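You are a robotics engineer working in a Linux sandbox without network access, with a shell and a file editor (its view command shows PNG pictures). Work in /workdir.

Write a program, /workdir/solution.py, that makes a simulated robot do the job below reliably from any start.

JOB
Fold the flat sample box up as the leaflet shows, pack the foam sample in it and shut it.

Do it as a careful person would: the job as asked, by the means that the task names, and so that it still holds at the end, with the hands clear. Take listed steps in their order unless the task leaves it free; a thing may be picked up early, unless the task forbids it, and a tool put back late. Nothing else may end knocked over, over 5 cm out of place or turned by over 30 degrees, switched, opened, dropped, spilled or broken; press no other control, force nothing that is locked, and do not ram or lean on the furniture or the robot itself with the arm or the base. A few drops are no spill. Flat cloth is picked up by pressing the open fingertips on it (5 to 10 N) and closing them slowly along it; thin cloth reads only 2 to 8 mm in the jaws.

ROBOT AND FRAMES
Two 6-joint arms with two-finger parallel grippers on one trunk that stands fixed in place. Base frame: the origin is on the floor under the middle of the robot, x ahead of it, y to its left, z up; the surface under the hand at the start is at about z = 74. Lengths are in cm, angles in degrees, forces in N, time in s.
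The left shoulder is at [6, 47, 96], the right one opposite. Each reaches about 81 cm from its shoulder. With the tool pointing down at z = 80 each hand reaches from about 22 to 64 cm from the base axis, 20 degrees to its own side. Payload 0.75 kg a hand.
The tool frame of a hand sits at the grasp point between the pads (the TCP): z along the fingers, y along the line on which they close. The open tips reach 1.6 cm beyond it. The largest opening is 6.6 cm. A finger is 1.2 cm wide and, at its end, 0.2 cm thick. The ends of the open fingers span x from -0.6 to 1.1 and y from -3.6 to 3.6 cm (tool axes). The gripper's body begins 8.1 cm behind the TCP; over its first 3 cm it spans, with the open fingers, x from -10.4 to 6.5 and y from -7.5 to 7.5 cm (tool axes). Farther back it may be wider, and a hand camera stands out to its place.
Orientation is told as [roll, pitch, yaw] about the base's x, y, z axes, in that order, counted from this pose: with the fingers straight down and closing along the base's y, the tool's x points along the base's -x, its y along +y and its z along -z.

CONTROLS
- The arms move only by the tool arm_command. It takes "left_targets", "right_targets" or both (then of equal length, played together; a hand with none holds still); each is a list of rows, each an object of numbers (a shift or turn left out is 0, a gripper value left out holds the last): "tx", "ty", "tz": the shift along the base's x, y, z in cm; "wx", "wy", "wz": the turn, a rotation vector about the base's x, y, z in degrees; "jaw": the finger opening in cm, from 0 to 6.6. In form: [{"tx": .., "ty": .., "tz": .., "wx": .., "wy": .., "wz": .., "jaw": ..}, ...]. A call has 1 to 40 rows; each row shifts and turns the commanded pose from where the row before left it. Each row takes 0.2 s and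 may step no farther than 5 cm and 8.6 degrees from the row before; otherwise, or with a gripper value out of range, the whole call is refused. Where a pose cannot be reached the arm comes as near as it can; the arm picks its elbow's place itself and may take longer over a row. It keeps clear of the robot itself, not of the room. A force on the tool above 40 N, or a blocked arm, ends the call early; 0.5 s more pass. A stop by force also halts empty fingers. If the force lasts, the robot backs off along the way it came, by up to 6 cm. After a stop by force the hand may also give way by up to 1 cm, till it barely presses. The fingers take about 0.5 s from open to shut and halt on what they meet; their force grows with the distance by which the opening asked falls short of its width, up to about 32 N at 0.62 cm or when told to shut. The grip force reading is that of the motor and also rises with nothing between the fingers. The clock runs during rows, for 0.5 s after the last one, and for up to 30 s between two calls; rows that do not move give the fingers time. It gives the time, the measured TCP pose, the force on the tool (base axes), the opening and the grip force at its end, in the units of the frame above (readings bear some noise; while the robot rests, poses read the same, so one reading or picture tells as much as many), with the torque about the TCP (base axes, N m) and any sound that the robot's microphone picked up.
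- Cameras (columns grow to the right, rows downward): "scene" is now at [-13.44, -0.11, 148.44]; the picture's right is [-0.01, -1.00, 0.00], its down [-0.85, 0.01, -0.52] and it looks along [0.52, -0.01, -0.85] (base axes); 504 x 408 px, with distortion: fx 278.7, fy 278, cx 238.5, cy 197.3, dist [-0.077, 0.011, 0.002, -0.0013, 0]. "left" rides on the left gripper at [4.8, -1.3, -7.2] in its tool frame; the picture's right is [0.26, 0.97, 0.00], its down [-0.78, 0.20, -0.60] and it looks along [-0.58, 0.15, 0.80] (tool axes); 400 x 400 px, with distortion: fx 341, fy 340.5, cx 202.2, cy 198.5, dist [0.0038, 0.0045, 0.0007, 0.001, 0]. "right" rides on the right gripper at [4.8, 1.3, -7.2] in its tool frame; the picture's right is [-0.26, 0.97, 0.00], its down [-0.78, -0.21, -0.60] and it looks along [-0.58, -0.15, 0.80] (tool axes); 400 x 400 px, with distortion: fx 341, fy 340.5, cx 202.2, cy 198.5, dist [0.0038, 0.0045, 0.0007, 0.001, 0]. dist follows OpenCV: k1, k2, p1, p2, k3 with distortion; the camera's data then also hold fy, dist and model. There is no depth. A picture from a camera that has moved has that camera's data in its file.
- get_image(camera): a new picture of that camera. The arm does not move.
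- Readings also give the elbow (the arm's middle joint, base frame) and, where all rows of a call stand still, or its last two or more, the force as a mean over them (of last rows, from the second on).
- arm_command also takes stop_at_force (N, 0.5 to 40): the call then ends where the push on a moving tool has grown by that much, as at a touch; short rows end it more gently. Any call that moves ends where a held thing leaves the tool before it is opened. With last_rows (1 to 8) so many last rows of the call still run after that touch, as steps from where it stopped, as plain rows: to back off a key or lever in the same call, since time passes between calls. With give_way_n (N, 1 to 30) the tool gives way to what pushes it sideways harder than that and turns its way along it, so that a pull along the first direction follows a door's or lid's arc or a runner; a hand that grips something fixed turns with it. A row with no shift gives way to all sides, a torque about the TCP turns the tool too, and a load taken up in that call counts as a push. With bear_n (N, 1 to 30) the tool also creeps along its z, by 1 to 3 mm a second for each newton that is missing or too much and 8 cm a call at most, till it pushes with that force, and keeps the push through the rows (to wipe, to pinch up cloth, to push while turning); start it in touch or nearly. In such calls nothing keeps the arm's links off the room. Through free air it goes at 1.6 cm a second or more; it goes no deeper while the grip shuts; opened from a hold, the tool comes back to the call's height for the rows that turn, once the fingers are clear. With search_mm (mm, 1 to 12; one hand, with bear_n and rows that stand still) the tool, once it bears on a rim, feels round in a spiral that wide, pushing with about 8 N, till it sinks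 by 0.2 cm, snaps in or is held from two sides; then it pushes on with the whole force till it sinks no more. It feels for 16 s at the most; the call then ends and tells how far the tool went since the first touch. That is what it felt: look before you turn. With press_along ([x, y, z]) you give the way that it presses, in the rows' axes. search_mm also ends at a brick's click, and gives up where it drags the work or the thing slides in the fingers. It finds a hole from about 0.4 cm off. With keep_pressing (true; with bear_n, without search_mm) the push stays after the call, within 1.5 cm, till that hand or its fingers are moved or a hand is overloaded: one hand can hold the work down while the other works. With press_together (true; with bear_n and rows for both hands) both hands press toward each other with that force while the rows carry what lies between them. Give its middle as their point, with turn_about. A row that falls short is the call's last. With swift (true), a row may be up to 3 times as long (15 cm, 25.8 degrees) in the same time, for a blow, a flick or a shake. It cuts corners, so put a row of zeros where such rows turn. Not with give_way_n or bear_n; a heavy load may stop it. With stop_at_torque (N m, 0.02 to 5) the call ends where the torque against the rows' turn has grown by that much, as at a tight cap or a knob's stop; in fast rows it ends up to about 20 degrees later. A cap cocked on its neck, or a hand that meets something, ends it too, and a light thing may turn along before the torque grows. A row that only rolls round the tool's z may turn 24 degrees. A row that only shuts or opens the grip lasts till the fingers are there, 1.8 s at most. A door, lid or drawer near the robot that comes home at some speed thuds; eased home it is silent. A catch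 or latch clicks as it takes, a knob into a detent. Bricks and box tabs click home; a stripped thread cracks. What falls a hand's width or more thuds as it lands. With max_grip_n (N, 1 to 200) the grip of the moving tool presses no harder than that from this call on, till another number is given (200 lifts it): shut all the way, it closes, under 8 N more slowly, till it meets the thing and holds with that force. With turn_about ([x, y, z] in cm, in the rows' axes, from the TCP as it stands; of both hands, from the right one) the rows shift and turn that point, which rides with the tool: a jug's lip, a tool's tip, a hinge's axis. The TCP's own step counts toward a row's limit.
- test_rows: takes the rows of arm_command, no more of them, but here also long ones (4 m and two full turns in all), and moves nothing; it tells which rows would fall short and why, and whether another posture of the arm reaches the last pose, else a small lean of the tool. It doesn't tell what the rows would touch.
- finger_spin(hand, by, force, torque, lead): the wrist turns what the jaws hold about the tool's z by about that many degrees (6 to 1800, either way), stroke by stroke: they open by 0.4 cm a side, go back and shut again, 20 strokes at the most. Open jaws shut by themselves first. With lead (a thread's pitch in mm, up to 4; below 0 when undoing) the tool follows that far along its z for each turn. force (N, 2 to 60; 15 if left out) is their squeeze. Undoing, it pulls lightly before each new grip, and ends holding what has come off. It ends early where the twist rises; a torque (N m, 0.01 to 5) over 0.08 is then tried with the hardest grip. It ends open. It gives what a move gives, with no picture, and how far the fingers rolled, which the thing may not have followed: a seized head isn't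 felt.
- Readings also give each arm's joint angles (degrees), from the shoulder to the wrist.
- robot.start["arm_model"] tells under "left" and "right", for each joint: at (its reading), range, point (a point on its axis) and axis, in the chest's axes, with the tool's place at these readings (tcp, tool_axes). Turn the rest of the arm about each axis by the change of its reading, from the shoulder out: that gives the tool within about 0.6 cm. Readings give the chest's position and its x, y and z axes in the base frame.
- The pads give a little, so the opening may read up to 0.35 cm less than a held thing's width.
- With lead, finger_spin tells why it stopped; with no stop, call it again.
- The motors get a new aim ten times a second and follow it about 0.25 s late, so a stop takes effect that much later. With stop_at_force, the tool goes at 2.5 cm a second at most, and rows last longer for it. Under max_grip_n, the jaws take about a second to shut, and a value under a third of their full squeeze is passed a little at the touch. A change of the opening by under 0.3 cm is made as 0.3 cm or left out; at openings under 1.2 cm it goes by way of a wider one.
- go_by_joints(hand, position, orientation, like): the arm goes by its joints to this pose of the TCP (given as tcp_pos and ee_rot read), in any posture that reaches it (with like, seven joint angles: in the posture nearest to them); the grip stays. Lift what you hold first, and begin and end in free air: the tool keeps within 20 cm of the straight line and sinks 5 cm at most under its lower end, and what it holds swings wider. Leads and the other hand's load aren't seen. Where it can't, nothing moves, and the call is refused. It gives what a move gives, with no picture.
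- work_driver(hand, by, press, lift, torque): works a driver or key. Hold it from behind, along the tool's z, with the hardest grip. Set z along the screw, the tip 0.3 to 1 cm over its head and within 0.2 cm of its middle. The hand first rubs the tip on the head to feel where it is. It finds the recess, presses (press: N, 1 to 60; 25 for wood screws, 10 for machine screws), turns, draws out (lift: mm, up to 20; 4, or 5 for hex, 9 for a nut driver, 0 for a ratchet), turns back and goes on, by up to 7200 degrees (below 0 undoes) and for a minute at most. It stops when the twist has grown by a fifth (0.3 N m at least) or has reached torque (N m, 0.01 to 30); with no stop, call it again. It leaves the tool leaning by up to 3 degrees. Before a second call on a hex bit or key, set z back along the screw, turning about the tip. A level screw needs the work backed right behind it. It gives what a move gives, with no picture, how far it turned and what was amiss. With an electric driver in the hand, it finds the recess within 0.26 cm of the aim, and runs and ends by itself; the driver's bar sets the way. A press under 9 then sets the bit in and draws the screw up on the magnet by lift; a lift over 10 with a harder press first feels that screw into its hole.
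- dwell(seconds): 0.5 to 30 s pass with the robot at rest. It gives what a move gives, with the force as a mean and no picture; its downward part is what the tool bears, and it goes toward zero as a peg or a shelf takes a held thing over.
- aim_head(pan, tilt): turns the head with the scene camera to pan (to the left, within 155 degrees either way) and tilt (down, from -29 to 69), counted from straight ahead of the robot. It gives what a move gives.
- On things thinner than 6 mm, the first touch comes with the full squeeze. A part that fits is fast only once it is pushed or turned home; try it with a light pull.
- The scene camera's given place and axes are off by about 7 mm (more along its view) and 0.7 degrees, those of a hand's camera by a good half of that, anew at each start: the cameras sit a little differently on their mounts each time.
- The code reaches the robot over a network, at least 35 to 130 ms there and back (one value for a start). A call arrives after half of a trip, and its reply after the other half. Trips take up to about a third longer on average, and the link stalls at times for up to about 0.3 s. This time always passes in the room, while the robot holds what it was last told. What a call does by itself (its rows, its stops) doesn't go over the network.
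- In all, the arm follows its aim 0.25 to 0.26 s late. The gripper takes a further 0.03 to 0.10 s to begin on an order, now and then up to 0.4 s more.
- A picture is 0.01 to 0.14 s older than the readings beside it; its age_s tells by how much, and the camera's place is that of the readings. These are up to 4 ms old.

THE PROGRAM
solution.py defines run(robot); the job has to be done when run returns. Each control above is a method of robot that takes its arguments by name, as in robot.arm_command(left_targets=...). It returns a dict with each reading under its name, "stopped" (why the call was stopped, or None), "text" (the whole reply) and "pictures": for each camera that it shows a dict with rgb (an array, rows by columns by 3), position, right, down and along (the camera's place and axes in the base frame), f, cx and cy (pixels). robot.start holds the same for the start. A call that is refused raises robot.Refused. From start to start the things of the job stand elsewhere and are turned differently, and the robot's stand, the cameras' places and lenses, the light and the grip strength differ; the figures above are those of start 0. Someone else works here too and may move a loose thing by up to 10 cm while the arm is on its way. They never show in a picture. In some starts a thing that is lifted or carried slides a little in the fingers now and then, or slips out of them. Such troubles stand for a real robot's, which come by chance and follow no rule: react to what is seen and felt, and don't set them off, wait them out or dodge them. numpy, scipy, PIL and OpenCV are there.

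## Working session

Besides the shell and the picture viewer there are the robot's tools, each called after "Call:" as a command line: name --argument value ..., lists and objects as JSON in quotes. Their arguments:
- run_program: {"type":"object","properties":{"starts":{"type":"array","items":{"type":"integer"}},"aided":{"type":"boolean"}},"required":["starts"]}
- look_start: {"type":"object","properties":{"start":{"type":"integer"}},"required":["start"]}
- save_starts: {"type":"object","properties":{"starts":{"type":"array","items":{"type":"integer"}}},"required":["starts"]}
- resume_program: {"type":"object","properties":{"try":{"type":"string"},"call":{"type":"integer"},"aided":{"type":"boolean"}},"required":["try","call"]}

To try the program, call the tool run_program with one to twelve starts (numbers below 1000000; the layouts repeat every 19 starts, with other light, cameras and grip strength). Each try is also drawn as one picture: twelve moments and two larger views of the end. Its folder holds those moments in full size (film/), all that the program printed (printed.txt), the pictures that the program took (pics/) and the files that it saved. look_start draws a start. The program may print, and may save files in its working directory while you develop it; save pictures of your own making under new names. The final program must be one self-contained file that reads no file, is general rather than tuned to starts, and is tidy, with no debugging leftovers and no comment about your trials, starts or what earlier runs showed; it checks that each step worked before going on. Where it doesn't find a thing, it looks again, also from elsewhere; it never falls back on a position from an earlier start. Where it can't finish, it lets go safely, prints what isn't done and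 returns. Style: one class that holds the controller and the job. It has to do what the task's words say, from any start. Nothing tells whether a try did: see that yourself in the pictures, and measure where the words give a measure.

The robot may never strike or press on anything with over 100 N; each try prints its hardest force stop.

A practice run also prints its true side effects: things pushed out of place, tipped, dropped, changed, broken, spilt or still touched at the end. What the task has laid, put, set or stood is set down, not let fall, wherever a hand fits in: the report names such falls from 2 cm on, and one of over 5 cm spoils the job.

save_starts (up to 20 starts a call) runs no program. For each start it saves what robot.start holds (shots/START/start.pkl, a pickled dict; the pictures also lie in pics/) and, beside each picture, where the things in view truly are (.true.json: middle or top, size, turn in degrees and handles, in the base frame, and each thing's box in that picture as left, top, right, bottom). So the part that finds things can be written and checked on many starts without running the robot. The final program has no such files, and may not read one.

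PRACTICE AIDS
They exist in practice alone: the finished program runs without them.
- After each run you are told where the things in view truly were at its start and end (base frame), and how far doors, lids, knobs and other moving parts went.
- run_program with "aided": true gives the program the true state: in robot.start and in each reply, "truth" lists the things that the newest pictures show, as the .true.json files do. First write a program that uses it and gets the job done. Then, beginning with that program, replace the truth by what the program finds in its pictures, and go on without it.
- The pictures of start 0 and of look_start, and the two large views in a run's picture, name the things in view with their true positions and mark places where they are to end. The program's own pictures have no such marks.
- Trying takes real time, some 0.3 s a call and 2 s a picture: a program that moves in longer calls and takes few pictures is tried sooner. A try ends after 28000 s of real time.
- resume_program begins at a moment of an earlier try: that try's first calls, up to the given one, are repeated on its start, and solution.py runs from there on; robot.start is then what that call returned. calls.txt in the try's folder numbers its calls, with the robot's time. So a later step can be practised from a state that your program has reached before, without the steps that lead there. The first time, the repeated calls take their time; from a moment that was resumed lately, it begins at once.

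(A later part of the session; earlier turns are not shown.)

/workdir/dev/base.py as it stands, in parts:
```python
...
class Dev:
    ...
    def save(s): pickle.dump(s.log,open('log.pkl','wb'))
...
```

Call:
run_program --starts '[19,20,21,22,23,24,25,26,27,28,29,30]' --aided true

```text
start 19: the program ran to its end; ended at 11 s after 4 calls; force stops 0; side effects: none; picture: runs/060_start19/film.png
truly, at the start (base frame, cm): flat sample box middle [31.4, 1.5, 74.1], turned -12.0 degrees; foam sample middle [34.4, -22.8, 75.8], turned 118.0 degrees; flat sample box inside top [31.5, 1.6, 74.2], turned -12.0 degrees; flat sample box back wall middle [33.8, 12.8, 74.1], turned to -0.0 degrees (shut 90.0, open 0.0); flat sample box right back ear middle [45.7, 10.2, 74.1], turned to 0.0 degrees (shut 90.0, open 0.0); flat sample box right side middle [43.4, -1.0, 74.1], turned to 0.0 degrees (shut 90.0, open 0.0); flat sample box left back ear middle [21.9, 15.2, 74.1], turned to 0.0 degrees (shut 90.0, open 0.0); flat sample box left side middle [19.5, 4.0, 74.1], turned to 0.0 degrees (shut 90.0, open 0.0); flat sample box lid middle [36.1, 23.8, 74.1], turned to 0.0 degrees (shut 90.0, open 0.0); leaflet for the sample box middle [61.8, 8.8, 87.3], turned -92.0 degrees; flat sample box front wall middle [29.1, -9.9, 74.1], turned to -0.0 degrees (shut 90.0, open 0.0); flat sample box inner wall middle [27.9, -15.4, 74.1], turned to -0.0 degrees (shut 90.0, open 0.0); flat sample box wall top middle [28.5, -12.6, 74.1], turned to -0.0 degrees (shut 90.0, open 0.0); flat sample box right lid wing middle [47.2, 21.8, 74.1], turned to 0.0 degrees (shut 90.0, open 0.0); flat sample box right front ear middle [41.0, -12.4, 74.1], turned to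 -0.0 degrees (shut 90.0, open 0.0); flat sample box left lid wing middle [25.1, 26.4, 74.1], turned to 0.0 degrees (shut 90.0, open 0.0)
truly, at the end (base frame, cm): flat sample box middle [31.4, 1.5, 74.1], turned -12.0 degrees; foam sample middle [34.4, -22.8, 75.8], turned 118.0 degrees; flat sample box inside top [31.5, 1.6, 74.2], turned -12.0 degrees; flat sample box lid flap middle [38.3, 34.3, 74.1], turned to 0.0 degrees (shut 90.0, open 0.0); flat sample box left lid wing middle [25.1, 26.4, 74.1], turned to 0.0 degrees (shut 90.0, open 0.0); flat sample box lid middle [36.1, 23.8, 74.1], turned to 0.0 degrees (shut 90.0, open 0.0); flat sample box right lid wing middle [47.2, 21.8, 74.1], turned to 0.0 degrees (shut 90.0, open 0.0); flat sample box inner wall middle [27.9, -15.4, 74.1], turned to -0.0 degrees (shut 90.0, open 0.0); flat sample box left back ear middle [21.9, 15.2, 74.1], turned to 0.0 degrees (shut 90.0, open 0.0); flat sample box wall top middle [28.5, -12.6, 74.1], turned to -0.0 degrees (shut 90.0, open 0.0); flat sample box back wall middle [33.8, 12.8, 74.1], turned to -0.0 degrees (shut 90.0, open 0.0); flat sample box right front ear middle [41.0, -12.4, 74.1], turned to -0.0 degrees (shut 90.0, open 0.0); flat sample box front wall middle [29.1, -9.9, 74.1], turned to -0.0 degrees (shut 90.0, open 0.0); flat sample box right back ear middle [45.7, 10.2, 74.1], turned to 0.0 degrees (shut 90.0, open 0.0)
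truly, parts that move: flat sample box back wall turns from 90 (shut) to 0 (open) degrees: -0 at the start, -0 to -0 on the way, -0 at the end; flat sample box right back ear turns from 90 (shut) to 0 (open) degrees: 0 at the start, 0 to 0 on the way, 0 at the end; flat sample box right side turns from 90 (shut) to 0 (open) degrees: 0 at the start, 0 to 0 on the way, 0 at the end; flat sample box left back ear turns from 90 (shut) to 0 (open) degrees: 0 at the start, 0 to 0 on the way, 0 at the end; flat sample box left side turns from 90 (shut) to 0 (open) degrees: 0 at the start, 0 to 0 on the way, 0 at the end; flat sample box lid turns from 90 (shut) to 0 (open) degrees: 0 at the start, 0 to 0 on the way, 0 at the end; flat sample box front wall turns from 90 (shut) to 0 (open) degrees: -0 at the start, -0 to -0 on the way, -0 at the end; flat sample box inner wall turns from 90 (shut) to 0 (open) degrees: -0 at the start, -0 to -0 on the way, -0 at the end

start 20: the program ran to its end; ended at 9 s after 4 calls; force stops 0; side effects: none; picture: runs/060_start20/film.png
truly, at the start (base frame, cm): flat sample box middle [40.9, 18.4, 74.1], turned 31.0 degrees; foam sample middle [46.0, -14.0, 75.7], turned -79.0 degrees; flat sample box inside top [40.9, 18.5, 74.2], turned 31.0 degrees; flat sample box left front ear middle [36.6, 2.1, 74.1], turned to -0.0 degrees (shut 90.0, open 0.0); flat sample box inner wall middle [49.8, 3.7, 74.1], turned to -0.0 degrees (shut 90.0, open 0.0); flat sample box back wall middle [34.9, 28.3, 74.1], turned to -0.0 degrees (shut 90.0, open 0.0); flat sample box right back ear middle [45.4, 34.5, 74.1], turned to 0.0 degrees (shut 90.0, open 0.0); flat sample box wall top middle [48.4, 6.1, 74.1],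 turned to -0.0 degrees (shut 90.0, open 0.0); flat sample box left side middle [30.5, 12.1, 74.1], turned to 0.0 degrees (shut 90.0, open 0.0); flat sample box front wall middle [46.9, 8.5, 74.1], turned to -0.0 degrees (shut 90.0, open 0.0); flat sample box right side middle [51.4, 24.7, 74.1], turned to 0.0 degrees (shut 90.0, open 0.0); flat sample box lid middle [29.1, 37.9, 74.1], turned to -0.0 degrees (shut 90.0, open 0.0); flat sample box right lid wing middle [38.6, 44.1, 74.1], turned to 0.0 degrees (shut 90.0, open 0.0); flat sample box left back ear middle [24.6, 21.9, 74.1], turned to 0.0 degrees (shut 90.0, open 0.0); flat sample box left lid wing middle [19.2, 32.3, 74.1], turned to 0.0 degrees (shut 90.0, open 0.0); leaflet for the sample box middle [70.8, 27.0, 87.3], turned -88.0 degrees
truly, at the end (base frame, cm): flat sample box middle [40.9, 18.4, 74.1], turned 31.0 degrees; foam sample middle [46.0, -14.0, 75.7], turned -79.0 degrees; flat sample box inside top [40.9, 18.5, 74.2], turned 31.0 degrees; flat sample box lid middle [29.1, 37.9, 74.1], turned to -0.0 degrees (shut 90.0, open 0.0); flat sample box right lid wing middle [38.6, 44.1, 74.1], turned to 0.0 degrees (shut 90.0, open 0.0); flat sample box lid flap middle [23.5, 47.1, 74.1], turned to 0.0 degrees (shut 90.0, open 0.0); flat sample box back wall middle [34.9, 28.3, 74.1], turned to -0.0 degrees (shut 90.0, open 0.0); flat sample box left lid wing middle [19.2, 32.3, 74.1], turned to 0.0 degrees (shut 90.0, open 0.0); flat sample box right back ear middle [45.4, 34.5, 74.1], turned to 0.0 degrees (shut 90.0, open 0.0); flat sample box left back ear middle [24.6, 21.9, 74.1], turned to 0.0 degrees (shut 90.0, open 0.0); flat sample box right side middle [51.4, 24.7, 74.1],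 turned to 0.0 degrees (shut 90.0, open 0.0); flat sample box left side middle [30.5, 12.1, 74.1], turned to 0.0 degrees (shut 90.0, open 0.0)
truly, parts that move: flat sample box left front ear turns from 90 (shut) to 0 (open) degrees: -0 at the start, -0 to -0 on the way, -0 at the end; flat sample box inner wall turns from 90 (shut) to 0 (open) degrees: -0 at the start, -0 to -0 on the way, -0 at the end; flat sample box back wall turns from 90 (shut) to 0 (open) degrees: -0 at the start, -0 to -0 on the way, -0 at the end; flat sample box right back ear turns from 90 (shut) to 0 (open) degrees: 0 at the start, 0 to 0 on the way, 0 at the end; flat sample box wall top turns from 90 (shut) to 0 (open) degrees: -0 at the start, -0 to -0 on the way, -0 at the end; flat sample box left side turns from 90 (shut) to 0 (open) degrees: 0 at the start, 0 to 0 on the way, 0 at the end; flat sample box front wall turns from 90 (shut) to 0 (open) degrees: -0 at the start, -0 to -0 on the way, -0 at the end; flat sample box right side turns from 90 (shut) to 0 (open) degrees: 0 at the start, 0 to 0 on the way, 0 at the end

start 21: the program ran to its end; ended at 9 s after 4 calls; force stops 0; side effects: none; picture: runs/060_start21/film.png
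truly, at the start (base frame, cm): flat sample box middle [30.5, 9.8, 74.1], turned 8.0 degrees; foam sample middle [43.5, -16.6, 75.7], turned -27.0 degrees; flat sample box inside top [30.5, 9.9, 74.2], turned 8.0 degrees; flat sample box back wall middle [28.9, 21.3, 74.1], turned to -0.0 degrees (shut 90.0, open 0.0); flat sample box inner wall middle [32.8, -7.2, 74.1], turned to -0.0 degrees (shut 90.0, open 0.0); flat sample box right back ear middle [41.0, 22.9, 74.1], turned to 0.0 degrees (shut 90.0, open 0.0); flat sample box wall top middle [32.5, -4.4, 74.1], turned to -0.0 degrees (shut 90.0, open 0.0); flat sample box right side middle [42.6, 11.5, 74.1], turned to 0.0 degrees (shut 90.0, open 0.0); flat sample box front wall middle [32.1, -1.6, 74.1], turned to -0.0 degrees (shut 90.0, open 0.0); flat sample box lid middle [27.4, 32.4, 74.1], turned to 0.0 degrees (shut 90.0, open 0.0); flat sample box right lid wing middle [38.6, 34.3, 74.1], turned to 0.0 degrees (shut 90.0, open 0.0); flat sample box right front ear middle [44.1, -0.1, 74.1], turned to -0.0 degrees (shut 90.0, open 0.0); leaflet for the sample box middle [63.7, 19.7, 87.3], turned -93.0 degrees; flat sample box lid flap middle [25.9, 43.1, 74.1], turned to 0.0 degrees (shut 90.0, open 0.0)
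truly, at the end (base frame, cm): flat sample box middle [30.5, 9.8, 74.1], turned 8.0 degrees; foam sample middle [43.5, -16.6, 75.7], turned -27.0 degrees; flat sample box inside top [30.5, 9.9, 74.2], turned 8.0 degrees; flat sample box lid flap middle [25.9, 43.1, 74.1], turned to 0.0 degrees (shut 90.0, open 0.0); flat sample box lid middle [27.4, 32.4, 74.1], turned to 0.0 degrees (shut 90.0, open 0.0); flat sample box right lid wing middle [38.6, 34.3, 74.1], turned to 0.0 degrees (shut 90.0, open 0.0); flat sample box back wall middle [28.9, 21.3, 74.1], turned to -0.0 degrees (shut 90.0, open 0.0); flat sample box right back ear middle [41.0, 22.9, 74.1], turned to 0.0 degrees (shut 90.0, open 0.0); flat sample box right side middle [42.6, 11.5, 74.1], turned to 0.0 degrees (shut 90.0, open 0.0); leaflet for the sample box middle [63.7, 19.7, 87.3], turned -93.0 degrees; flat sample box inner wall middle [32.8, -7.2, 74.1], turned to -0.0 degrees (shut 90.0, open 0.0)
truly, parts that move: flat sample box back wall turns from 90 (shut) to 0 (open) degrees: -0 at the start, -0 to -0 on the way, -0 at the end; flat sample box inner wall turns from 90 (shut) to 0 (open) degrees: -0 at the start, -0 to -0 on the way, -0 at the end; flat sample box right back ear turns from 90 (shut) to 0 (open) degrees: 0 at the start, 0 to 0 on the way, 0 at the end; flat sample box wall top turns from 90 (shut) to 0 (open) degrees: -0 at the start, -0 to -0 on the way, -0 at the end; flat sample box right side turns from 90 (shut) to 0 (open) degrees: 0 at the start, 0 to 0 on the way, 0 at the end; flat sample box front wall turns from 90 (shut) to 0 (open) degrees: -0 at the start, -0 to -0 on the way, -0 at the end; flat sample box lid turns from 90 (shut) to 0 (open) degrees: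 0 at the start, 0 to 0 on the way, 0 at the end; flat sample box right lid wing turns from 90 (shut) to 0 (open) degrees: 0 at the start, 0 to 0 on the way, 0 at the end

start 22: the program ran to its end; ended at 10 s after 4 calls; force stops 0; side effects: none; picture: runs/060_start22/film.png
truly, at the start (base frame, cm): flat sample box middle [32.1, 6.4, 74.1], turned 14.0 degrees; foam sample middle [33.4, -19.2, 75.7], turned -160.0 degrees; flat sample box inside top [32.1, 6.5, 74.2], turned 14.0 degrees; flat sample box right back ear middle [41.2, 20.4, 74.1], turned to 0.0 degrees (shut 90.0, open 0.0); flat sample box back wall middle [29.4, 17.6, 74.1], turned to -0.0 degrees (shut 90.0, open 0.0); flat sample box right side middle [44.0, 9.2, 74.1], turned to 0.0 degrees (shut 90.0, open 0.0); flat sample box right lid wing middle [37.6, 31.5, 74.1], turned to 0.0 degrees (shut 90.0, open 0.0); leaflet for the sample box middle [59.8, 8.3, 87.3], turned -92.0 degrees; flat sample box lid middle [26.7, 28.5, 74.1], turned to 0.0 degrees (shut 90.0, open 0.0); flat sample box inner wall middle [36.1, -10.3, 74.1], turned to -0.0 degrees (shut 90.0, open 0.0); flat sample box wall top middle [35.5, -7.6, 74.1], turned to -0.0 degrees (shut 90.0, open 0.0); flat sample box front wall middle [34.8, -4.9, 74.1], turned to -0.0 degrees (shut 90.0, open 0.0); flat sample box left front ear middle [23.0, -7.8, 74.1], turned to -0.0 degrees (shut 90.0, open 0.0); flat sample box right front ear middle [46.7, -2.1, 74.1], turned to -0.0 degrees (shut 90.0, open 0.0); flat sample box left side middle [20.2, 3.5, 74.1], turned to 0.0 degrees (shut 90.0, open 0.0); flat sample box lid flap middle [24.2, 39.0, 74.1], turned to 0.0 degrees (shut 90.0,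 open 0.0)
truly, at the end (base frame, cm): flat sample box middle [32.1, 6.4, 74.1], turned 14.0 degrees; foam sample middle [33.4, -19.2, 75.7], turned -160.0 degrees; flat sample box inside top [32.1, 6.5, 74.2], turned 14.0 degrees; flat sample box lid flap middle [24.2, 39.0, 74.1], turned to 0.0 degrees (shut 90.0, open 0.0); flat sample box right lid wing middle [37.6, 31.5, 74.1], turned to 0.0 degrees (shut 90.0, open 0.0); flat sample box lid middle [26.7, 28.5, 74.1], turned to 0.0 degrees (shut 90.0, open 0.0); flat sample box right back ear middle [41.2, 20.4, 74.1], turned to 0.0 degrees (shut 90.0, open 0.0); flat sample box back wall middle [29.4, 17.6, 74.1], turned to -0.0 degrees (shut 90.0, open 0.0); flat sample box inner wall middle [36.1, -10.3, 74.1], turned to -0.0 degrees (shut 90.0, open 0.0); flat sample box wall top middle [35.5, -7.6, 74.1], turned to -0.0 degrees (shut 90.0, open 0.0); flat sample box left front ear middle [23.0, -7.8, 74.1], turned to -0.0 degrees (shut 90.0, open 0.0)
truly, parts that move: flat sample box right back ear turns from 90 (shut) to 0 (open) degrees: 0 at the start, 0 to 0 on the way, 0 at the end; flat sample box back wall turns from 90 (shut) to 0 (open) degrees: -0 at the start, -0 to -0 on the way, -0 at the end; flat sample box right side turns from 90 (shut) to 0 (open) degrees: 0 at the start, 0 to 0 on the way, 0 at the end; flat sample box right lid wing turns from 90 (shut) to 0 (open) degrees: 0 at the start, 0 to 0 on the way, 0 at the end; flat sample box lid turns from 90 (shut) to 0 (open) degrees: 0 at the start, 0 to 0 on the way, 0 at the end; flat sample box inner wall turns from 90 (shut) to 0 (open) degrees: -0 at the start, -0 to -0 on the way, -0 at the end; flat sample box wall top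 turns from 90 (shut) to 0 (open) degrees: -0 at the start, -0 to -0 on the way, -0 at the end; flat sample box front wall turns from 90 (shut) to 0 (open) degrees: -0 at the start, -0 to -0 on the way, -0 at the end

start 23: the program ran to its end; ended at 11 s after 4 calls; force stops 0; side effects: none; picture: runs/060_start23/film.png
truly, at the start (base frame, cm): flat sample box middle [36.2, 4.1, 74.1], turned 10.0 degrees; foam sample middle [36.8, -24.4, 75.7], turned 47.0 degrees; flat sample box inside top [36.2, 4.3, 74.2], turned 10.0 degrees; flat sample box inner wall middle [39.2, -12.8, 74.1], turned to -0.0 degrees (shut 90.0, open 0.0); flat sample box wall top middle [38.7, -10.0, 74.1], turned to -0.0 degrees (shut 90.0, open 0.0); flat sample box left front ear middle [26.2, -9.5, 74.1], turned to -0.0 degrees (shut 90.0, open 0.0); flat sample box front wall middle [38.2, -7.3, 74.1], turned to -0.0 degrees (shut 90.0, open 0.0); flat sample box left side middle [24.2, 2.0, 74.1], turned to 0.0 degrees (shut 90.0, open 0.0); flat sample box left back ear middle [22.2, 13.3, 74.1], turned to 0.0 degrees (shut 90.0, open 0.0); flat sample box back wall middle [34.1, 15.5, 74.1], turned to -0.0 degrees (shut 90.0, open 0.0); flat sample box right front ear middle [50.2, -5.2, 74.1], turned to -0.0 degrees (shut 90.0, open 0.0); flat sample box left lid wing middle [20.9, 24.9, 74.1], turned to 0.0 degrees (shut 90.0, open 0.0); flat sample box lid middle [32.1, 26.5, 74.1], turned to 0.0 degrees (shut 90.0, open 0.0); flat sample box right side middle [48.2, 6.3, 74.1], turned to 0.0 degrees (shut 90.0, open 0.0); flat sample box right back ear middle [46.1, 17.6, 74.1], turned to 0.0 degrees (shut 90.0, open 0.0); flat sample box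 right lid wing middle [43.2, 28.9, 74.1], turned to 0.0 degrees (shut 90.0, open 0.0)
truly, at the end (base frame, cm): flat sample box middle [36.2, 4.1, 74.1], turned 10.0 degrees; foam sample middle [36.8, -24.4, 75.7], turned 47.0 degrees; flat sample box inside top [36.2, 4.3, 74.2], turned 10.0 degrees; flat sample box lid flap middle [30.2, 37.2, 74.1], turned to 0.0 degrees (shut 90.0, open 0.0); flat sample box lid middle [32.1, 26.5, 74.1], turned to 0.0 degrees (shut 90.0, open 0.0); flat sample box right lid wing middle [43.2, 28.9, 74.1], turned to 0.0 degrees (shut 90.0, open 0.0); flat sample box left lid wing middle [20.9, 24.9, 74.1], turned to 0.0 degrees (shut 90.0, open 0.0); flat sample box back wall middle [34.1, 15.5, 74.1], turned to -0.0 degrees (shut 90.0, open 0.0); flat sample box right back ear middle [46.1, 17.6, 74.1], turned to 0.0 degrees (shut 90.0, open 0.0); flat sample box left back ear middle [22.2, 13.3, 74.1], turned to 0.0 degrees (shut 90.0, open 0.0); flat sample box inner wall middle [39.2, -12.8, 74.1], turned to -0.0 degrees (shut 90.0, open 0.0); flat sample box left front ear middle [26.2, -9.5, 74.1], turned to -0.0 degrees (shut 90.0, open 0.0); flat sample box wall top middle [38.7, -10.0, 74.1], turned to -0.0 degrees (shut 90.0, open 0.0)
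truly, parts that move: flat sample box inner wall turns from 90 (shut) to 0 (open) degrees: -0 at the start, -0 to -0 on the way, -0 at the end; flat sample box wall top turns from 90 (shut) to 0 (open) degrees: -0 at the start, -0 to -0 on the way, -0 at the end; flat sample box left front ear turns from 90 (shut) to 0 (open) degrees: -0 at the start, -0 to -0 on the way, -0 at the end; flat sample box front wall turns from 90 (shut) to 0 (open) degrees: -0 at the start, -0 to -0 on the way, -0 at the end; flat sample box left side turns from 90 (shut) to 0 (open) degrees: 0 at the start, 0 to 0 on the way, 0 at the end; flat sample box left back ear turns from 90 (shut) to 0 (open) degrees: 0 at the start, 0 to 0 on the way, 0 at the end; flat sample box back wall turns from 90 (shut) to 0 (open) degrees: -0 at the start, -0 to -0 on the way, -0 at the end; flat sample box right front ear turns from 90 (shut) to 0 (open) degrees: -0 at the start, -0 to -0 on the way, -0 at the end

start 24: the program ran to its end; ended at 11 s after 5 calls; force stops 0; side effects: none; picture: runs/060_start24/film.png
truly, at the start (base frame, cm): flat sample box middle [32.0, 28.4, 74.1], turned -6.0 degrees; foam sample middle [38.2, -4.1, 75.7], turned 107.0 degrees; flat sample box inside top [32.0, 28.6, 74.2], turned -6.0 degrees; flat sample box inner wall middle [30.3, 11.3, 74.1], turned to -0.0 degrees (shut 90.0, open 0.0); flat sample box wall top middle [30.6, 14.1, 74.1], turned to -0.0 degrees (shut 90.0, open 0.0); flat sample box back wall middle [33.2, 40.0, 74.1], turned to -0.0 degrees (shut 90.0, open 0.0); flat sample box front wall middle [30.9, 16.9, 74.1], turned to -0.0 degrees (shut 90.0, open 0.0); flat sample box right back ear middle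 [45.3, 38.7, 74.1], turned to 0.0 degrees (shut 90.0, open 0.0); flat sample box lid middle [34.3, 51.1, 74.1], turned to 0.0 degrees (shut 90.0, open 0.0); flat sample box right lid wing middle [45.6, 50.4, 74.1], turned to 0.0 degrees (shut 90.0, open 0.0); flat sample box right front ear middle [43.0, 15.6, 74.1], turned to -0.0 degrees (shut 90.0, open 0.0); flat sample box right side middle [44.2, 27.2, 74.1], turned to 0.0 degrees (shut 90.0, open 0.0); flat sample box left back ear middle [21.1, 41.1, 74.1], turned to 0.0 degrees (shut 90.0, open 0.0); flat sample box left lid wing middle [23.1, 52.6, 74.1], turned to 0.0 degrees (shut 90.0, open 0.0); leaflet for the sample box middle [61.3, 31.2, 87.3], turned -95.0 degrees; flat sample box lid flap middle [35.4, 61.8, 74.1], turned to 0.0 degrees (shut 90.0, open 0.0)
truly, at the end (base frame, cm): flat sample box middle [32.0, 28.4, 74.1], turned -6.0 degrees; foam sample middle [38.2, -4.1, 75.7], turned 107.0 degrees; flat sample box inside top [32.0, 28.6, 74.2], turned -6.0 degrees; flat sample box back wall middle [33.2, 40.0, 74.1], turned to -0.0 degrees (shut 90.0, open 0.0); flat sample box left back ear middle [21.1, 41.1, 74.1], turned to 0.0 degrees (shut 90.0, open 0.0); flat sample box lid middle [34.3, 51.1, 74.1], turned to 0.0 degrees (shut 90.0, open 0.0); flat sample box right back ear middle [45.3, 38.7, 74.1], turned to 0.0 degrees (shut 90.0, open 0.0); flat sample box left lid wing middle [23.1, 52.6, 74.1], turned to 0.0 degrees (shut 90.0, open 0.0); flat sample box left side middle [19.9, 29.7, 74.1], turned to 0.0 degrees (shut 90.0, open 0.0); flat sample box right lid wing middle [45.6, 50.4, 74.1], turned to 0.0 degrees (shut 90.0, open 0.0); flat sample box right side middle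 [44.2, 27.2, 74.1], turned to 0.0 degrees (shut 90.0, open 0.0); flat sample box lid flap middle [35.4, 61.8, 74.1], turned to 0.0 degrees (shut 90.0, open 0.0); leaflet for the sample box middle [61.3, 31.2, 87.3], turned -95.0 degrees; flat sample box front wall middle [30.9, 16.9, 74.1], turned to -0.0 degrees (shut 90.0, open 0.0); yellow t-shirt middle [25.9, -68.9, 77.5], its own corners (two of the hem, then the upper outer ends) [[17.9, -68.4, 74.2], [25.6, -66.5, 74.1], [27.7, -78.9, 74.1], [19.9, -61.7, 74.3]], the middle of its top edge [35.2, -74.1, 74.2], 18% lying open; flat sample box wall top middle [30.6, 14.1, 74.1], turned to -0.0 degrees (shut 90.0, open 0.0)
truly, parts that move: flat sample box inner wall turns from 90 (shut) to 0 (open) degrees: -0 at the start, -0 to -0 on the way, -0 at the end; flat sample box wall top turns from 90 (shut) to 0 (open) degrees: -0 at the start, -0 to -0 on the way, -0 at the end; flat sample box back wall turns from 90 (shut) to 0 (open) degrees: -0 at the start, -0 to -0 on the way, -0 at the end; flat sample box front wall turns from 90 (shut) to 0 (open) degrees: -0 at the start, -0 to -0 on the way, -0 at the end; flat sample box right back ear turns from 90 (shut) to 0 (open) degrees: 0 at the start, 0 to 0 on the way, 0 at the end; flat sample box lid turns from 90 (shut) to 0 (open) degrees: 0 at the start, 0 to 0 on the way, 0 at the end; flat sample box right lid wing turns from 90 (shut) to 0 (open) degrees: 0 at the start, 0 to 0 on the way, 0 at the end; flat sample box right front ear turns from 90 (shut) to 0 (open) degrees: -0 at the start, -0 to -0 on the way, -0 at the end

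start 25: the program ran to its end; ended at 10 s after 4 calls; force stops 0; side effects: none; picture: runs/060_start25/film.png
truly, at the start (base frame, cm): flat sample box middle [27.3, 14.5, 74.1], turned 10.0 degrees; foam sample middle [35.4, -12.2, 75.7], turned -176.0 degrees; flat sample box inside top [27.3, 14.7, 74.2], turned 10.0 degrees; leaflet for the sample box middle [60.1, 24.4, 87.3], turned -94.0 degrees; flat sample box inner wall middle [30.2, -2.4, 74.1], turned to -0.0 degrees (shut 90.0, open 0.0); flat sample box wall top middle [29.8, 0.3, 74.1], turned to -0.0 degrees (shut 90.0, open 0.0); flat sample box right back ear middle [37.3, 27.9, 74.1], turned to 0.0 degrees (shut 90.0, open 0.0); flat sample box front wall middle [29.3, 3.1, 74.1], turned to -0.0 degrees (shut 90.0, open 0.0); flat sample box right lid wing middle [34.5, 39.3, 74.1], turned to 0.0 degrees (shut 90.0, open 0.0); flat sample box right front ear middle [41.3, 5.1, 74.1], turned to -0.0 degrees (shut 90.0, open 0.0); flat sample box right side middle [39.3, 16.6, 74.1], turned to 0.0 degrees (shut 90.0, open 0.0); flat sample box back wall middle [25.3, 25.9, 74.1], turned to -0.0 degrees (shut 90.0, open 0.0); flat sample box lid middle [23.4, 37.0, 74.1], turned to 0.0 degrees (shut 90.0, open 0.0); flat sample box lid flap middle [21.6, 47.6, 74.1], turned to 0.0 degrees (shut 90.0, open 0.0)
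truly, at the end (base frame, cm): flat sample box middle [27.3, 14.5, 74.1], turned 10.0 degrees; foam sample middle [35.4, -12.2, 75.7], turned -176.0 degrees; flat sample box inside top [27.3, 14.7, 74.2], turned 10.0 degrees; flat sample box right lid wing middle [34.5, 39.3, 74.1], turned to 0.0 degrees (shut 90.0, open 0.0); flat sample box lid middle [23.4, 37.0, 74.1], turned to 0.0 degrees (shut 90.0, open 0.0); flat sample box lid flap middle [21.6, 47.6, 74.1], turned to 0.0 degrees (shut 90.0, open 0.0); flat sample box right back ear middle [37.3, 27.9, 74.1], turned to 0.0 degrees (shut 90.0, open 0.0); flat sample box back wall middle [25.3, 25.9, 74.1], turned to -0.0 degrees (shut 90.0, open 0.0); flat sample box right side middle [39.3, 16.6, 74.1], turned to 0.0 degrees (shut 90.0, open 0.0); leaflet for the sample box middle [60.1, 24.4, 87.3], turned -94.0 degrees; yellow t-shirt middle [25.9, -73.9, 77.5], its own corners (two of the hem, then the upper outer ends) [[17.9, -73.4, 74.2], [25.6, -71.5, 74.1], [27.7, -83.9, 74.1], [19.9, -66.7, 74.3]], the middle of its top edge [35.2, -79.1, 74.2], 18% lying open
truly, parts that move: flat sample box inner wall turns from 90 (shut) to 0 (open) degrees: -0 at the start, -0 to -0 on the way, -0 at the end; flat sample box wall top turns from 90 (shut) to 0 (open) degrees: -0 at the start, -0 to -0 on the way, -0 at the end; flat sample box right back ear turns from 90 (shut) to 0 (open) degrees: 0 at the start, 0 to 0 on the way, 0 at the end; flat sample box front wall turns from 90 (shut) to 0 (open) degrees: -0 at the start, -0 to -0 on the way, -0 at the end; flat sample box right lid wing turns from 90 (shut) to 0 (open) degrees: 0 at the start, 0 to 0 on the way, 0 at the end; flat sample box right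 front ear turns from 90 (shut) to 0 (open) degrees: -0 at the start, -0 to -0 on the way, -0 at the end; flat sample box right side turns from 90 (shut) to 0 (open) degrees: 0 at the start, 0 to 0 on the way, 0 at the end; flat sample box back wall turns from 90 (shut) to 0 (open) degrees: -0 at the start, -0 to -0 on the way, -0 at the end

start 26: the program ran to its end; ended at 10 s after 4 calls; force stops 0; side effects: none; picture: runs/060_start26/film.png
truly, at the start (base frame, cm): flat sample box middle [34.3, 19.0, 74.1], turned 17.0 degrees; foam sample middle [37.7, -7.3, 75.7], turned -173.0 degrees; flat sample box inside top [34.2, 19.1, 74.2], turned 17.0 degrees; flat sample box left front ear middle [26.0, 4.3, 74.1], turned to -0.0 degrees (shut 90.0, open 0.0); flat sample box back wall middle [30.9, 30.1, 74.1], turned to -0.0 degrees (shut 90.0, open 0.0); flat sample box inner wall middle [39.3, 2.6, 74.1], turned to -0.0 degrees (shut 90.0, open 0.0); flat sample box wall top middle [38.5, 5.2, 74.1], turned to -0.0 degrees (shut 90.0, open 0.0); flat sample box right side middle [45.9, 22.6, 74.1], turned to 0.0 degrees (shut 90.0, open 0.0); flat sample box right back ear middle [42.5, 33.6, 74.1], turned to 0.0 degrees (shut 90.0, open 0.0); flat sample box front wall middle [37.7, 7.9, 74.1], turned to -0.0 degrees (shut 90.0, open 0.0); flat sample box left side middle [22.6, 15.4, 74.1], turned to 0.0 degrees (shut 90.0, open 0.0); flat sample box lid middle [27.6, 40.8, 74.1], turned to 0.0 degrees (shut 90.0, open 0.0); flat sample box right front ear middle [49.3, 11.4, 74.1], turned to -0.0 degrees (shut 90.0, open 0.0); flat sample box right lid wing middle [38.3, 44.5, 74.1], turned to 0.0 degrees (shut 90.0, open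 0.0); leaflet for the sample box middle [65.1, 32.9, 87.3], turned -83.0 degrees; flat sample box lid flap middle [24.4, 51.1, 74.1], turned to 0.0 degrees (shut 90.0, open 0.0)
truly, at the end (base frame, cm): flat sample box middle [34.3, 19.0, 74.1], turned 17.0 degrees; foam sample middle [37.7, -7.3, 75.7], turned -173.0 degrees; flat sample box inside top [34.2, 19.1, 74.2], turned 17.0 degrees; flat sample box lid middle [27.6, 40.8, 74.1], turned to 0.0 degrees (shut 90.0, open 0.0); flat sample box right lid wing middle [38.3, 44.5, 74.1], turned to 0.0 degrees (shut 90.0, open 0.0); flat sample box back wall middle [30.9, 30.1, 74.1], turned to -0.0 degrees (shut 90.0, open 0.0); flat sample box lid flap middle [24.4, 51.1, 74.1], turned to 0.0 degrees (shut 90.0, open 0.0); flat sample box right back ear middle [42.5, 33.6, 74.1], turned to 0.0 degrees (shut 90.0, open 0.0); flat sample box right side middle [45.9, 22.6, 74.1], turned to 0.0 degrees (shut 90.0, open 0.0); yellow t-shirt middle [30.9, -68.9, 77.5], its own corners (two of the hem, then the upper outer ends) [[22.9, -68.4, 74.2], [30.6, -66.5, 74.1], [32.7, -78.9, 74.1], [24.9, -61.7, 74.3]], the middle of its top edge [40.2, -74.1, 74.2], 18% lying open; flat sample box left side middle [22.6, 15.4, 74.1], turned to 0.0 degrees (shut 90.0, open 0.0); leaflet for the sample box middle [65.1, 32.9, 87.3], turned -83.0 degrees; flat sample box front wall middle [37.7, 7.9, 74.1], turned to -0.0 degrees (shut 90.0, open 0.0)
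truly, parts that move: flat sample box left front ear turns from 90 (shut) to 0 (open) degrees: -0 at the start, -0 to -0 on the way, -0 at the end; flat sample box back wall turns from 90 (shut) to 0 (open) degrees: -0 at the start, -0 to -0 on the way, -0 at the end; flat sample box inner wall turns from 90 (shut) to 0 (open) degrees: -0 at the start, -0 to -0 on the way, -0 at the end; flat sample box wall top turns from 90 (shut) to 0 (open) degrees: -0 at the start, -0 to -0 on the way, -0 at the end; flat sample box right side turns from 90 (shut) to 0 (open) degrees: 0 at the start, 0 to 0 on the way, 0 at the end; flat sample box right back ear turns from 90 (shut) to 0 (open) degrees: 0 at the start, 0 to 0 on the way, 0 at the end; flat sample box front wall turns from 90 (shut) to 0 (open) degrees: -0 at the start, -0 to -0 on the way, -0 at the end; flat sample box left side turns from 90 (shut) to 0 (open) degrees: 0 at the start, 0 to 0 on the way, 0 at the end

start 27: the program ran to its end; ended at 9 s after 4 calls; force stops 0; side effects: none; picture: runs/060_start27/film.png
truly, at the start (base frame, cm): flat sample box middle [35.4, 11.3, 74.1], turned 61.0 degrees; foam sample middle [56.3, -8.9, 75.7], turned 170.0 degrees; flat sample box inside top [35.3, 11.3, 74.2], turned 61.0 degrees; leaflet for the sample box middle [61.0, 33.6, 87.3], turned -44.0 degrees; flat sample box right side middle [41.3, 21.9, 74.1], turned to 0.0 degrees (shut 90.0, open 0.0); flat sample box right back ear middle [31.3, 27.5, 74.1], turned to 0.0 degrees (shut 90.0, open 0.0); flat sample box right front ear middle [51.5, 16.2, 74.1], turned to -0.0 degrees (shut 90.0, open 0.0); flat sample box left side middle [29.4, 0.6, 74.1], turned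 to 0.0 degrees (shut 90.0, open 0.0); flat sample box left front ear middle [39.6, -5.0, 74.1], turned to -0.0 degrees (shut 90.0, open 0.0); flat sample box right lid wing middle [20.7, 32.4, 74.1], turned to 0.0 degrees (shut 90.0, open 0.0); flat sample box back wall middle [25.3, 16.9, 74.1], turned to -0.0 degrees (shut 90.0, open 0.0); flat sample box front wall middle [45.5, 5.6, 74.1], turned to -0.0 degrees (shut 90.0, open 0.0); flat sample box wall top middle [48.0, 4.3, 74.1], turned to -0.0 degrees (shut 90.0, open 0.0); flat sample box inner wall middle [50.4, 2.9, 74.1], turned to -0.0 degrees (shut 90.0, open 0.0); flat sample box lid middle [15.5, 22.3, 74.1], turned to 0.0 degrees (shut 90.0, open 0.0)
truly, at the end (base frame, cm): flat sample box middle [35.4, 11.3, 74.1], turned 61.0 degrees; foam sample middle [56.3, -8.9, 75.7], turned 170.0 degrees; flat sample box inside top [35.3, 11.3, 74.2], turned 61.0 degrees; flat sample box right back ear middle [31.3, 27.5, 74.1], turned to 0.0 degrees (shut 90.0, open 0.0); flat sample box right lid wing middle [20.7, 32.4, 74.1], turned to 0.0 degrees (shut 90.0, open 0.0); flat sample box right side middle [41.3, 21.9, 74.1], turned to 0.0 degrees (shut 90.0, open 0.0); leaflet for the sample box middle [61.0, 33.6, 87.3], turned -44.0 degrees; flat sample box lid middle [15.5, 22.3, 74.1], turned to 0.0 degrees (shut 90.0, open 0.0); flat sample box back wall middle [25.3, 16.9, 74.1], turned to -0.0 degrees (shut 90.0, open 0.0); flat sample box right front ear middle [51.5, 16.2, 74.1], turned to -0.0 degrees (shut 90.0, open 0.0)
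truly, parts that move: flat sample box right side turns from 90 (shut) to 0 (open) degrees: 0 at the start, 0 to 0 on the way, 0 at the end; flat sample box right back ear turns from 90 (shut) to 0 (open) degrees: 0 at the start, 0 to 0 on the way, 0 at the end; flat sample box right front ear turns from 90 (shut) to 0 (open) degrees: -0 at the start, -0 to -0 on the way, -0 at the end; flat sample box left side turns from 90 (shut) to 0 (open) degrees: 0 at the start, 0 to 0 on the way, 0 at the end; flat sample box left front ear turns from 90 (shut) to 0 (open) degrees: -0 at the start, -0 to -0 on the way, -0 at the end; flat sample box right lid wing turns from 90 (shut) to 0 (open) degrees: 0 at the start, 0 to 0 on the way, 0 at the end; flat sample box back wall turns from 90 (shut) to 0 (open) degrees: -0 at the start, -0 to -0 on the way, -0 at the end; flat sample box front wall turns from 90 (shut) to 0 (open) degrees: -0 at the start, -0 to -0 on the way, -0 at the end
EXC

start 28: the program ran to its end; ended at 8 s after 4 calls; force stops 0; side effects: none; picture: runs/060_start28/film.png
truly, at the start (base frame, cm): flat sample box middle [35.4, 13.5, 74.1], turned 2.0 degrees; foam sample middle [39.8, -20.0, 75.7], turned -135.0 degrees; flat sample box inside top [35.4, 13.6, 74.2], turned 2.0 degrees; flat sample box right back ear middle [47.2, 25.4, 74.1], turned to 0.0 degrees (shut 90.0, open 0.0); flat sample box back wall middle [35.0, 25.1, 74.1], turned to -0.0 degrees (shut 90.0, open 0.0); flat sample box right lid wing middle [46.0, 37.0, 74.1], turned to 0.0 degrees (shut 90.0, open 0.0); flat sample box lid middle [34.7, 36.3, 74.1], turned to 0.0 degrees (shut 90.0, open 0.0); flat sample box right side middle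 [47.6, 13.9, 74.1], turned to 0.0 degrees (shut 90.0, open 0.0); leaflet for the sample box middle [64.5, 18.8, 87.3], turned -87.0 degrees; flat sample box inner wall middle [36.0, -3.7, 74.1], turned to -0.0 degrees (shut 90.0, open 0.0); flat sample box left back ear middle [22.9, 24.6, 74.1], turned to 0.0 degrees (shut 90.0, open 0.0); flat sample box wall top middle [35.9, -0.9, 74.1], turned to -0.0 degrees (shut 90.0, open 0.0); flat sample box left lid wing middle [23.4, 36.3, 74.1], turned to 0.0 degrees (shut 90.0, open 0.0); flat sample box left side middle [23.2, 13.1, 74.1], turned to 0.0 degrees (shut 90.0, open 0.0); flat sample box front wall middle [35.8, 1.9, 74.1], turned to -0.0 degrees (shut 90.0, open 0.0); flat sample box lid flap middle [34.3, 47.1, 74.1], turned to 0.0 degrees (shut 90.0, open 0.0)
truly, at the end (base frame, cm): flat sample box middle [35.4, 13.5, 74.1], turned 2.0 degrees; foam sample middle [39.8, -20.0, 75.7], turned -135.0 degrees; flat sample box inside top [35.4, 13.6, 74.2], turned 2.0 degrees; flat sample box lid middle [34.7, 36.3, 74.1], turned to 0.0 degrees (shut 90.0, open 0.0); flat sample box left lid wing middle [23.4, 36.3, 74.1], turned to 0.0 degrees (shut 90.0, open 0.0); flat sample box lid flap middle [34.3, 47.1, 74.1], turned to 0.0 degrees (shut 90.0, open 0.0); flat sample box back wall middle [35.0, 25.1, 74.1], turned to -0.0 degrees (shut 90.0, open 0.0); flat sample box right lid wing middle [46.0, 37.0, 74.1], turned to 0.0 degrees (shut 90.0, open 0.0); flat sample box left back ear middle [22.9, 24.6, 74.1], turned to 0.0 degrees (shut 90.0, open 0.0); flat sample box right back ear middle [47.2, 25.4, 74.1], turned to 0.0 degrees (shut 90.0, open 0.0); flat sample box left side middle [23.2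, 13.1, 74.1], turned to 0.0 degrees (shut 90.0, open 0.0); flat sample box right side middle [47.6, 13.9, 74.1], turned to 0.0 degrees (shut 90.0, open 0.0); leaflet for the sample box middle [64.5, 18.8, 87.3], turned -87.0 degrees
truly, parts that move: flat sample box right back ear turns from 90 (shut) to 0 (open) degrees: 0 at the start, 0 to 0 on the way, 0 at the end; flat sample box back wall turns from 90 (shut) to 0 (open) degrees: -0 at the start, -0 to -0 on the way, -0 at the end; flat sample box right lid wing turns from 90 (shut) to 0 (open) degrees: 0 at the start, 0 to 0 on the way, 0 at the end; flat sample box lid turns from 90 (shut) to 0 (open) degrees: 0 at the start, 0 to 0 on the way, 0 at the end; flat sample box right side turns from 90 (shut) to 0 (open) degrees: 0 at the start, 0 to 0 on the way, 0 at the end; flat sample box inner wall turns from 90 (shut) to 0 (open) degrees: -0 at the start, -0 to -0 on the way, -0 at the end; flat sample box left back ear turns from 90 (shut) to 0 (open) degrees: 0 at the start, 0 to 0 on the way, 0 at the end; flat sample box wall top turns from 90 (shut) to 0 (open) degrees: -0 at the start, -0 to -0 on the way, -0 at the end

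start 29: the program ran to its end; ended at 7 s after 4 calls; force stops 0; side effects: none; picture: runs/060_start29/film.png
truly, at the start (base frame, cm): flat sample box middle [32.6, 22.8, 74.1], turned 12.0 degrees; foam sample middle [39.5, -5.1, 75.7], turned 98.0 degrees; flat sample box inside top [32.6, 23.0, 74.2], turned 12.0 degrees; yellow t-shirt middle [30.9, -68.9, 77.5], its own corners (two of the hem, then the upper outer ends) [[23.0, -68.4, 74.2], [30.6, -66.5, 74.1], [32.7, -78.8, 74.1], [24.9, -61.7, 74.3]], the middle of its top edge [40.2, -74.1, 74.2], 18% lying open; flat sample box right back ear middle [42.0, 36.7, 74.1], turned to 0.0 degrees (shut 90.0, open 0.0); flat sample box back wall middle [30.1, 34.1, 74.1], turned to -0.0 degrees (shut 90.0, open 0.0); flat sample box right lid wing middle [38.7, 47.9, 74.1], turned to 0.0 degrees (shut 90.0, open 0.0); flat sample box lid middle [27.7, 45.1, 74.1], turned to 0.0 degrees (shut 90.0, open 0.0); flat sample box right side middle [44.5, 25.5, 74.1], turned to 0.0 degrees (shut 90.0, open 0.0); flat sample box lid flap middle [25.4, 55.6, 74.1], turned to 0.0 degrees (shut 90.0, open 0.0); flat sample box left side middle [20.7, 20.2, 74.1], turned to 0.0 degrees (shut 90.0, open 0.0); flat sample box right front ear middle [47.0, 14.1, 74.1], turned to -0.0 degrees (shut 90.0, open 0.0); flat sample box front wall middle [35.1, 11.5, 74.1], turned to -0.0 degrees (shut 90.0, open 0.0); flat sample box wall top middle [35.7, 8.8, 74.1], turned to -0.0 degrees (shut 90.0, open 0.0); leaflet for the sample box middle [67.3, 20.8, 87.3], turned -87.0 degrees; flat sample box left front ear middle [23.2, 8.9, 74.1], turned to -0.0 degrees (shut 90.0, open 0.0)
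truly, at the end (base frame, cm): flat sample box middle [32.6, 22.8, 74.1], turned 12.0 degrees; foam sample middle [39.5, -5.1, 75.7], turned 98.0 degrees; flat sample box inside top [32.6, 23.0, 74.2], turned 12.0 degrees; flat sample box lid middle [27.7, 45.1, 74.1], turned to 0.0 degrees (shut 90.0, open 0.0); flat sample box back wall middle [30.1, 34.1, 74.1], turned to -0.0 degrees (shut 90.0, open 0.0); flat sample box right lid wing middle [38.7, 47.9, 74.1], turned to 0.0 degrees (shut 90.0, open 0.0); flat sample box right back ear middle [42.0, 36.7, 74.1], turned to 0.0 degrees (shut 90.0, open 0.0); flat sample box lid flap middle [25.4, 55.6, 74.1], turned to 0.0 degrees (shut 90.0, open 0.0); flat sample box right side middle [44.5, 25.5, 74.1], turned to 0.0 degrees (shut 90.0, open 0.0); flat sample box left side middle [20.7, 20.2, 74.1], turned to 0.0 degrees (shut 90.0, open 0.0); yellow t-shirt middle [30.9, -68.9, 77.5], its own corners (two of the hem, then the upper outer ends) [[23.0, -68.4, 74.2], [30.6, -66.5, 74.1], [32.7, -78.8, 74.1], [24.9, -61.7, 74.3]], the middle of its top edge [40.2, -74.1, 74.2], 18% lying open; flat sample box front wall middle [35.1, 11.5, 74.1], turned to -0.0 degrees (shut 90.0, open 0.0); flat sample box right front ear middle [47.0, 14.1, 74.1], turned to -0.0 degrees (shut 90.0, open 0.0); flat sample box wall top middle [35.7, 8.8, 74.1], turned to -0.0 degrees (shut 90.0, open 0.0); flat sample box left front ear middle [23.2, 8.9, 74.1], turned to -0.0 degrees (shut 90.0, open 0.0)
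truly, parts that move: flat sample box right back ear turns from 90 (shut) to 0 (open) degrees: 0 at the start, 0 to 0 on the way, 0 at the end; flat sample box back wall turns from 90 (shut) to 0 (open) degrees: -0 at the start, -0 to -0 on the way, -0 at the end; flat sample box right lid wing turns from 90 (shut) to 0 (open) degrees: 0 at the start, 0 to 0 on the way, 0 at the end; flat sample box lid turns from 90 (shut) to 0 (open) degrees: 0 at the start, 0 to 0 on the way, 0 at the end; flat sample box right side turns from 90 (shut) to 0 (open) degrees: 0 at the start, 0 to 0 on the way, 0 at the end; flat sample box lid flap turns from 90 (shut) to 0 (open) degrees: 0 at the start, 0 to 0 on the way, 0 at the end; flat sample box left side turns from 90 (shut) to 0 (open) degrees: 0 at the start, 0 to 0 on the way, 0 at the end; flat sample box right front ear turns from 90 (shut) to 0 (open) degrees: -0 at the start, -0 to -0 on the way, -0 at the end

start 30: the program ran to its end; ended at 10 s after 4 calls; force stops 0; side effects: none; picture: runs/060_start30/film.png
truly, at the start (base frame, cm): flat sample box middle [45.9, 21.3, 74.1], turned 2.0 degrees; foam sample middle [44.0, -7.2, 75.7], turned -152.0 degrees; flat sample box inside top [45.9, 21.4, 74.2], turned 2.0 degrees; flat sample box left back ear middle [33.3, 32.3, 74.1], turned to 0.0 degrees (shut 90.0, open 0.0); flat sample box back wall middle [45.4, 32.9, 74.1], turned to -0.0 degrees (shut 90.0, open 0.0); flat sample box left side middle [33.7, 20.8, 74.1], turned to 0.0 degrees (shut 90.0, open 0.0); flat sample box left lid wing middle [33.6, 43.9, 74.1], turned to 0.0 degrees (shut 90.0, open 0.0); flat sample box lid middle [44.9, 44.1, 74.1], turned to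 0.0 degrees (shut 90.0, open 0.0); flat sample box right back ear middle [57.6, 33.3, 74.1], turned to 0.0 degrees (shut 90.0, open 0.0); flat sample box right side middle [58.1, 21.8, 74.1], turned to 0.0 degrees (shut 90.0, open 0.0); flat sample box left front ear middle [34.2, 9.1, 74.1], turned to -0.0 degrees (shut 90.0, open 0.0); flat sample box right lid wing middle [56.2, 44.9, 74.1], turned to 0.0 degrees (shut 90.0, open 0.0); flat sample box front wall middle [46.4, 9.7, 74.1], turned to -0.0 degrees (shut 90.0, open 0.0); flat sample box lid flap middle [44.5, 54.8, 74.1], turned to 0.0 degrees (shut 90.0, open 0.0); flat sample box wall top middle [46.5, 6.9, 74.1], turned to -0.0 degrees (shut 90.0, open 0.0); flat sample box inner wall middle [46.7, 4.1, 74.1], turned to -0.0 degrees (shut 90.0, open 0.0)
truly, at the end (base frame, cm): flat sample box middle [45.9, 21.3, 74.1], turned 2.0 degrees; foam sample middle [44.0, -7.2, 75.7], turned -152.0 degrees; flat sample box inside top [45.9, 21.4, 74.2], turned 2.0 degrees; flat sample box left lid wing middle [33.6, 43.9, 74.1], turned to 0.0 degrees (shut 90.0, open 0.0); flat sample box left back ear middle [33.3, 32.3, 74.1], turned to 0.0 degrees (shut 90.0, open 0.0); flat sample box lid middle [44.9, 44.1, 74.1], turned to 0.0 degrees (shut 90.0, open 0.0); flat sample box back wall middle [45.4, 32.9, 74.1], turned to -0.0 degrees (shut 90.0, open 0.0); flat sample box left side middle [33.7, 20.8, 74.1], turned to 0.0 degrees (shut 90.0, open 0.0); flat sample box lid flap middle [44.5, 54.8, 74.1], turned to 0.0 degrees (shut 90.0, open 0.0); flat sample box right lid wing middle [56.2, 44.9, 74.1], turned to 0.0 degrees (shut 90.0, open 0.0); yellow t-shirt middle [40.9, -68.9, 77.5], its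 own corners (two of the hem, then the upper outer ends) [[32.9, -68.4, 74.2], [40.6, -66.5, 74.1], [42.7, -78.9, 74.1], [34.9, -61.7, 74.3]], the middle of its top edge [50.2, -74.1, 74.2], 18% lying open; flat sample box right back ear middle [57.6, 33.3, 74.1], turned to 0.0 degrees (shut 90.0, open 0.0); flat sample box left front ear middle [34.2, 9.1, 74.1], turned to -0.0 degrees (shut 90.0, open 0.0); flat sample box right side middle [58.1, 21.8, 74.1], turned to 0.0 degrees (shut 90.0, open 0.0)
truly, parts that move: flat sample box left back ear turns from 90 (shut) to 0 (open) degrees: 0 at the start, 0 to 0 on the way, 0 at the end; flat sample box back wall turns from 90 (shut) to 0 (open) degrees: -0 at the start, -0 to -0 on the way, -0 at the end; flat sample box left side turns from 90 (shut) to 0 (open) degrees: 0 at the start, 0 to 0 on the way, 0 at the end; flat sample box left lid wing turns from 90 (shut) to 0 (open) degrees: 0 at the start, 0 to 0 on the way, 0 at the end; flat sample box lid turns from 90 (shut) to 0 (open) degrees: 0 at the start, 0 to 0 on the way, 0 at the end; flat sample box right back ear turns from 90 (shut) to 0 (open) degrees: 0 at the start, 0 to 0 on the way, 0 at the end; flat sample box right side turns from 90 (shut) to 0 (open) degrees: 0 at the start, 0 to 0 on the way, 0 at the end; flat sample box left front ear turns from 90 (shut) to 0 (open) degrees: -0 at the start, -0 to -0 on the way, -0 at the end
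```

```bash
cd /workdir; cat runs/060_start27/out.txt | tail -8; cat > /tmp/m.py <<'E'
import pickle,numpy as np,cv2,glob
from PIL import Image
out=[]
for f in sorted(glob.glob('/workdir/runs/060*/log.pkl')):
    im=pickle.load(open(f,'rb'))[0]['view']['rgb'][20:290].copy(); cv2.putText(im,f[-10:-8],(5,15),0,.5,(255,255,0)); out.append(im)
Image.fromarray(np.vstack([np.hstack(out[i:i+3]) for i in range(0,12,3)])).save('/tmp/a.png')
E
python3 /tmp/m.py; for d in runs/060*; do stat -c '%y %n' $d/out.txt; done | cut -c12-19,36-
```

```text
    try: main(d)
         ~~~~^^^
  File "solution.py", line 852, in main
    v=d.snap('scene'); d.log[-1]['T']=d.T; d.box=d.find_flat(v); d.p(d.box[:2,3],turn_of(d.box)); d.p(d.add_sighting(v,0))
                                                                     ~~~~~^^^^^^
TypeError: 'NoneType' object is not subscriptable

end 4 9.2
22:17:21 runs/060_start19/out.txt
22:16:57 runs/060_start20/out.txt
22:16:36 runs/060_start21/out.txt
22:16:37 runs/060_start22/out.txt
22:17:01 runs/060_start23/out.txt
22:16:38 runs/060_start24/out.txt
22:16:37 runs/060_start25/out.txt
22:17:16 runs/060_start26/out.txt
22:17:21 runs/060_start27/out.txt
22:16:58 runs/060_start28/out.txt
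22:17:18 runs/060_start29/out.txt
22:16:58 runs/060_start30/out.txt
```

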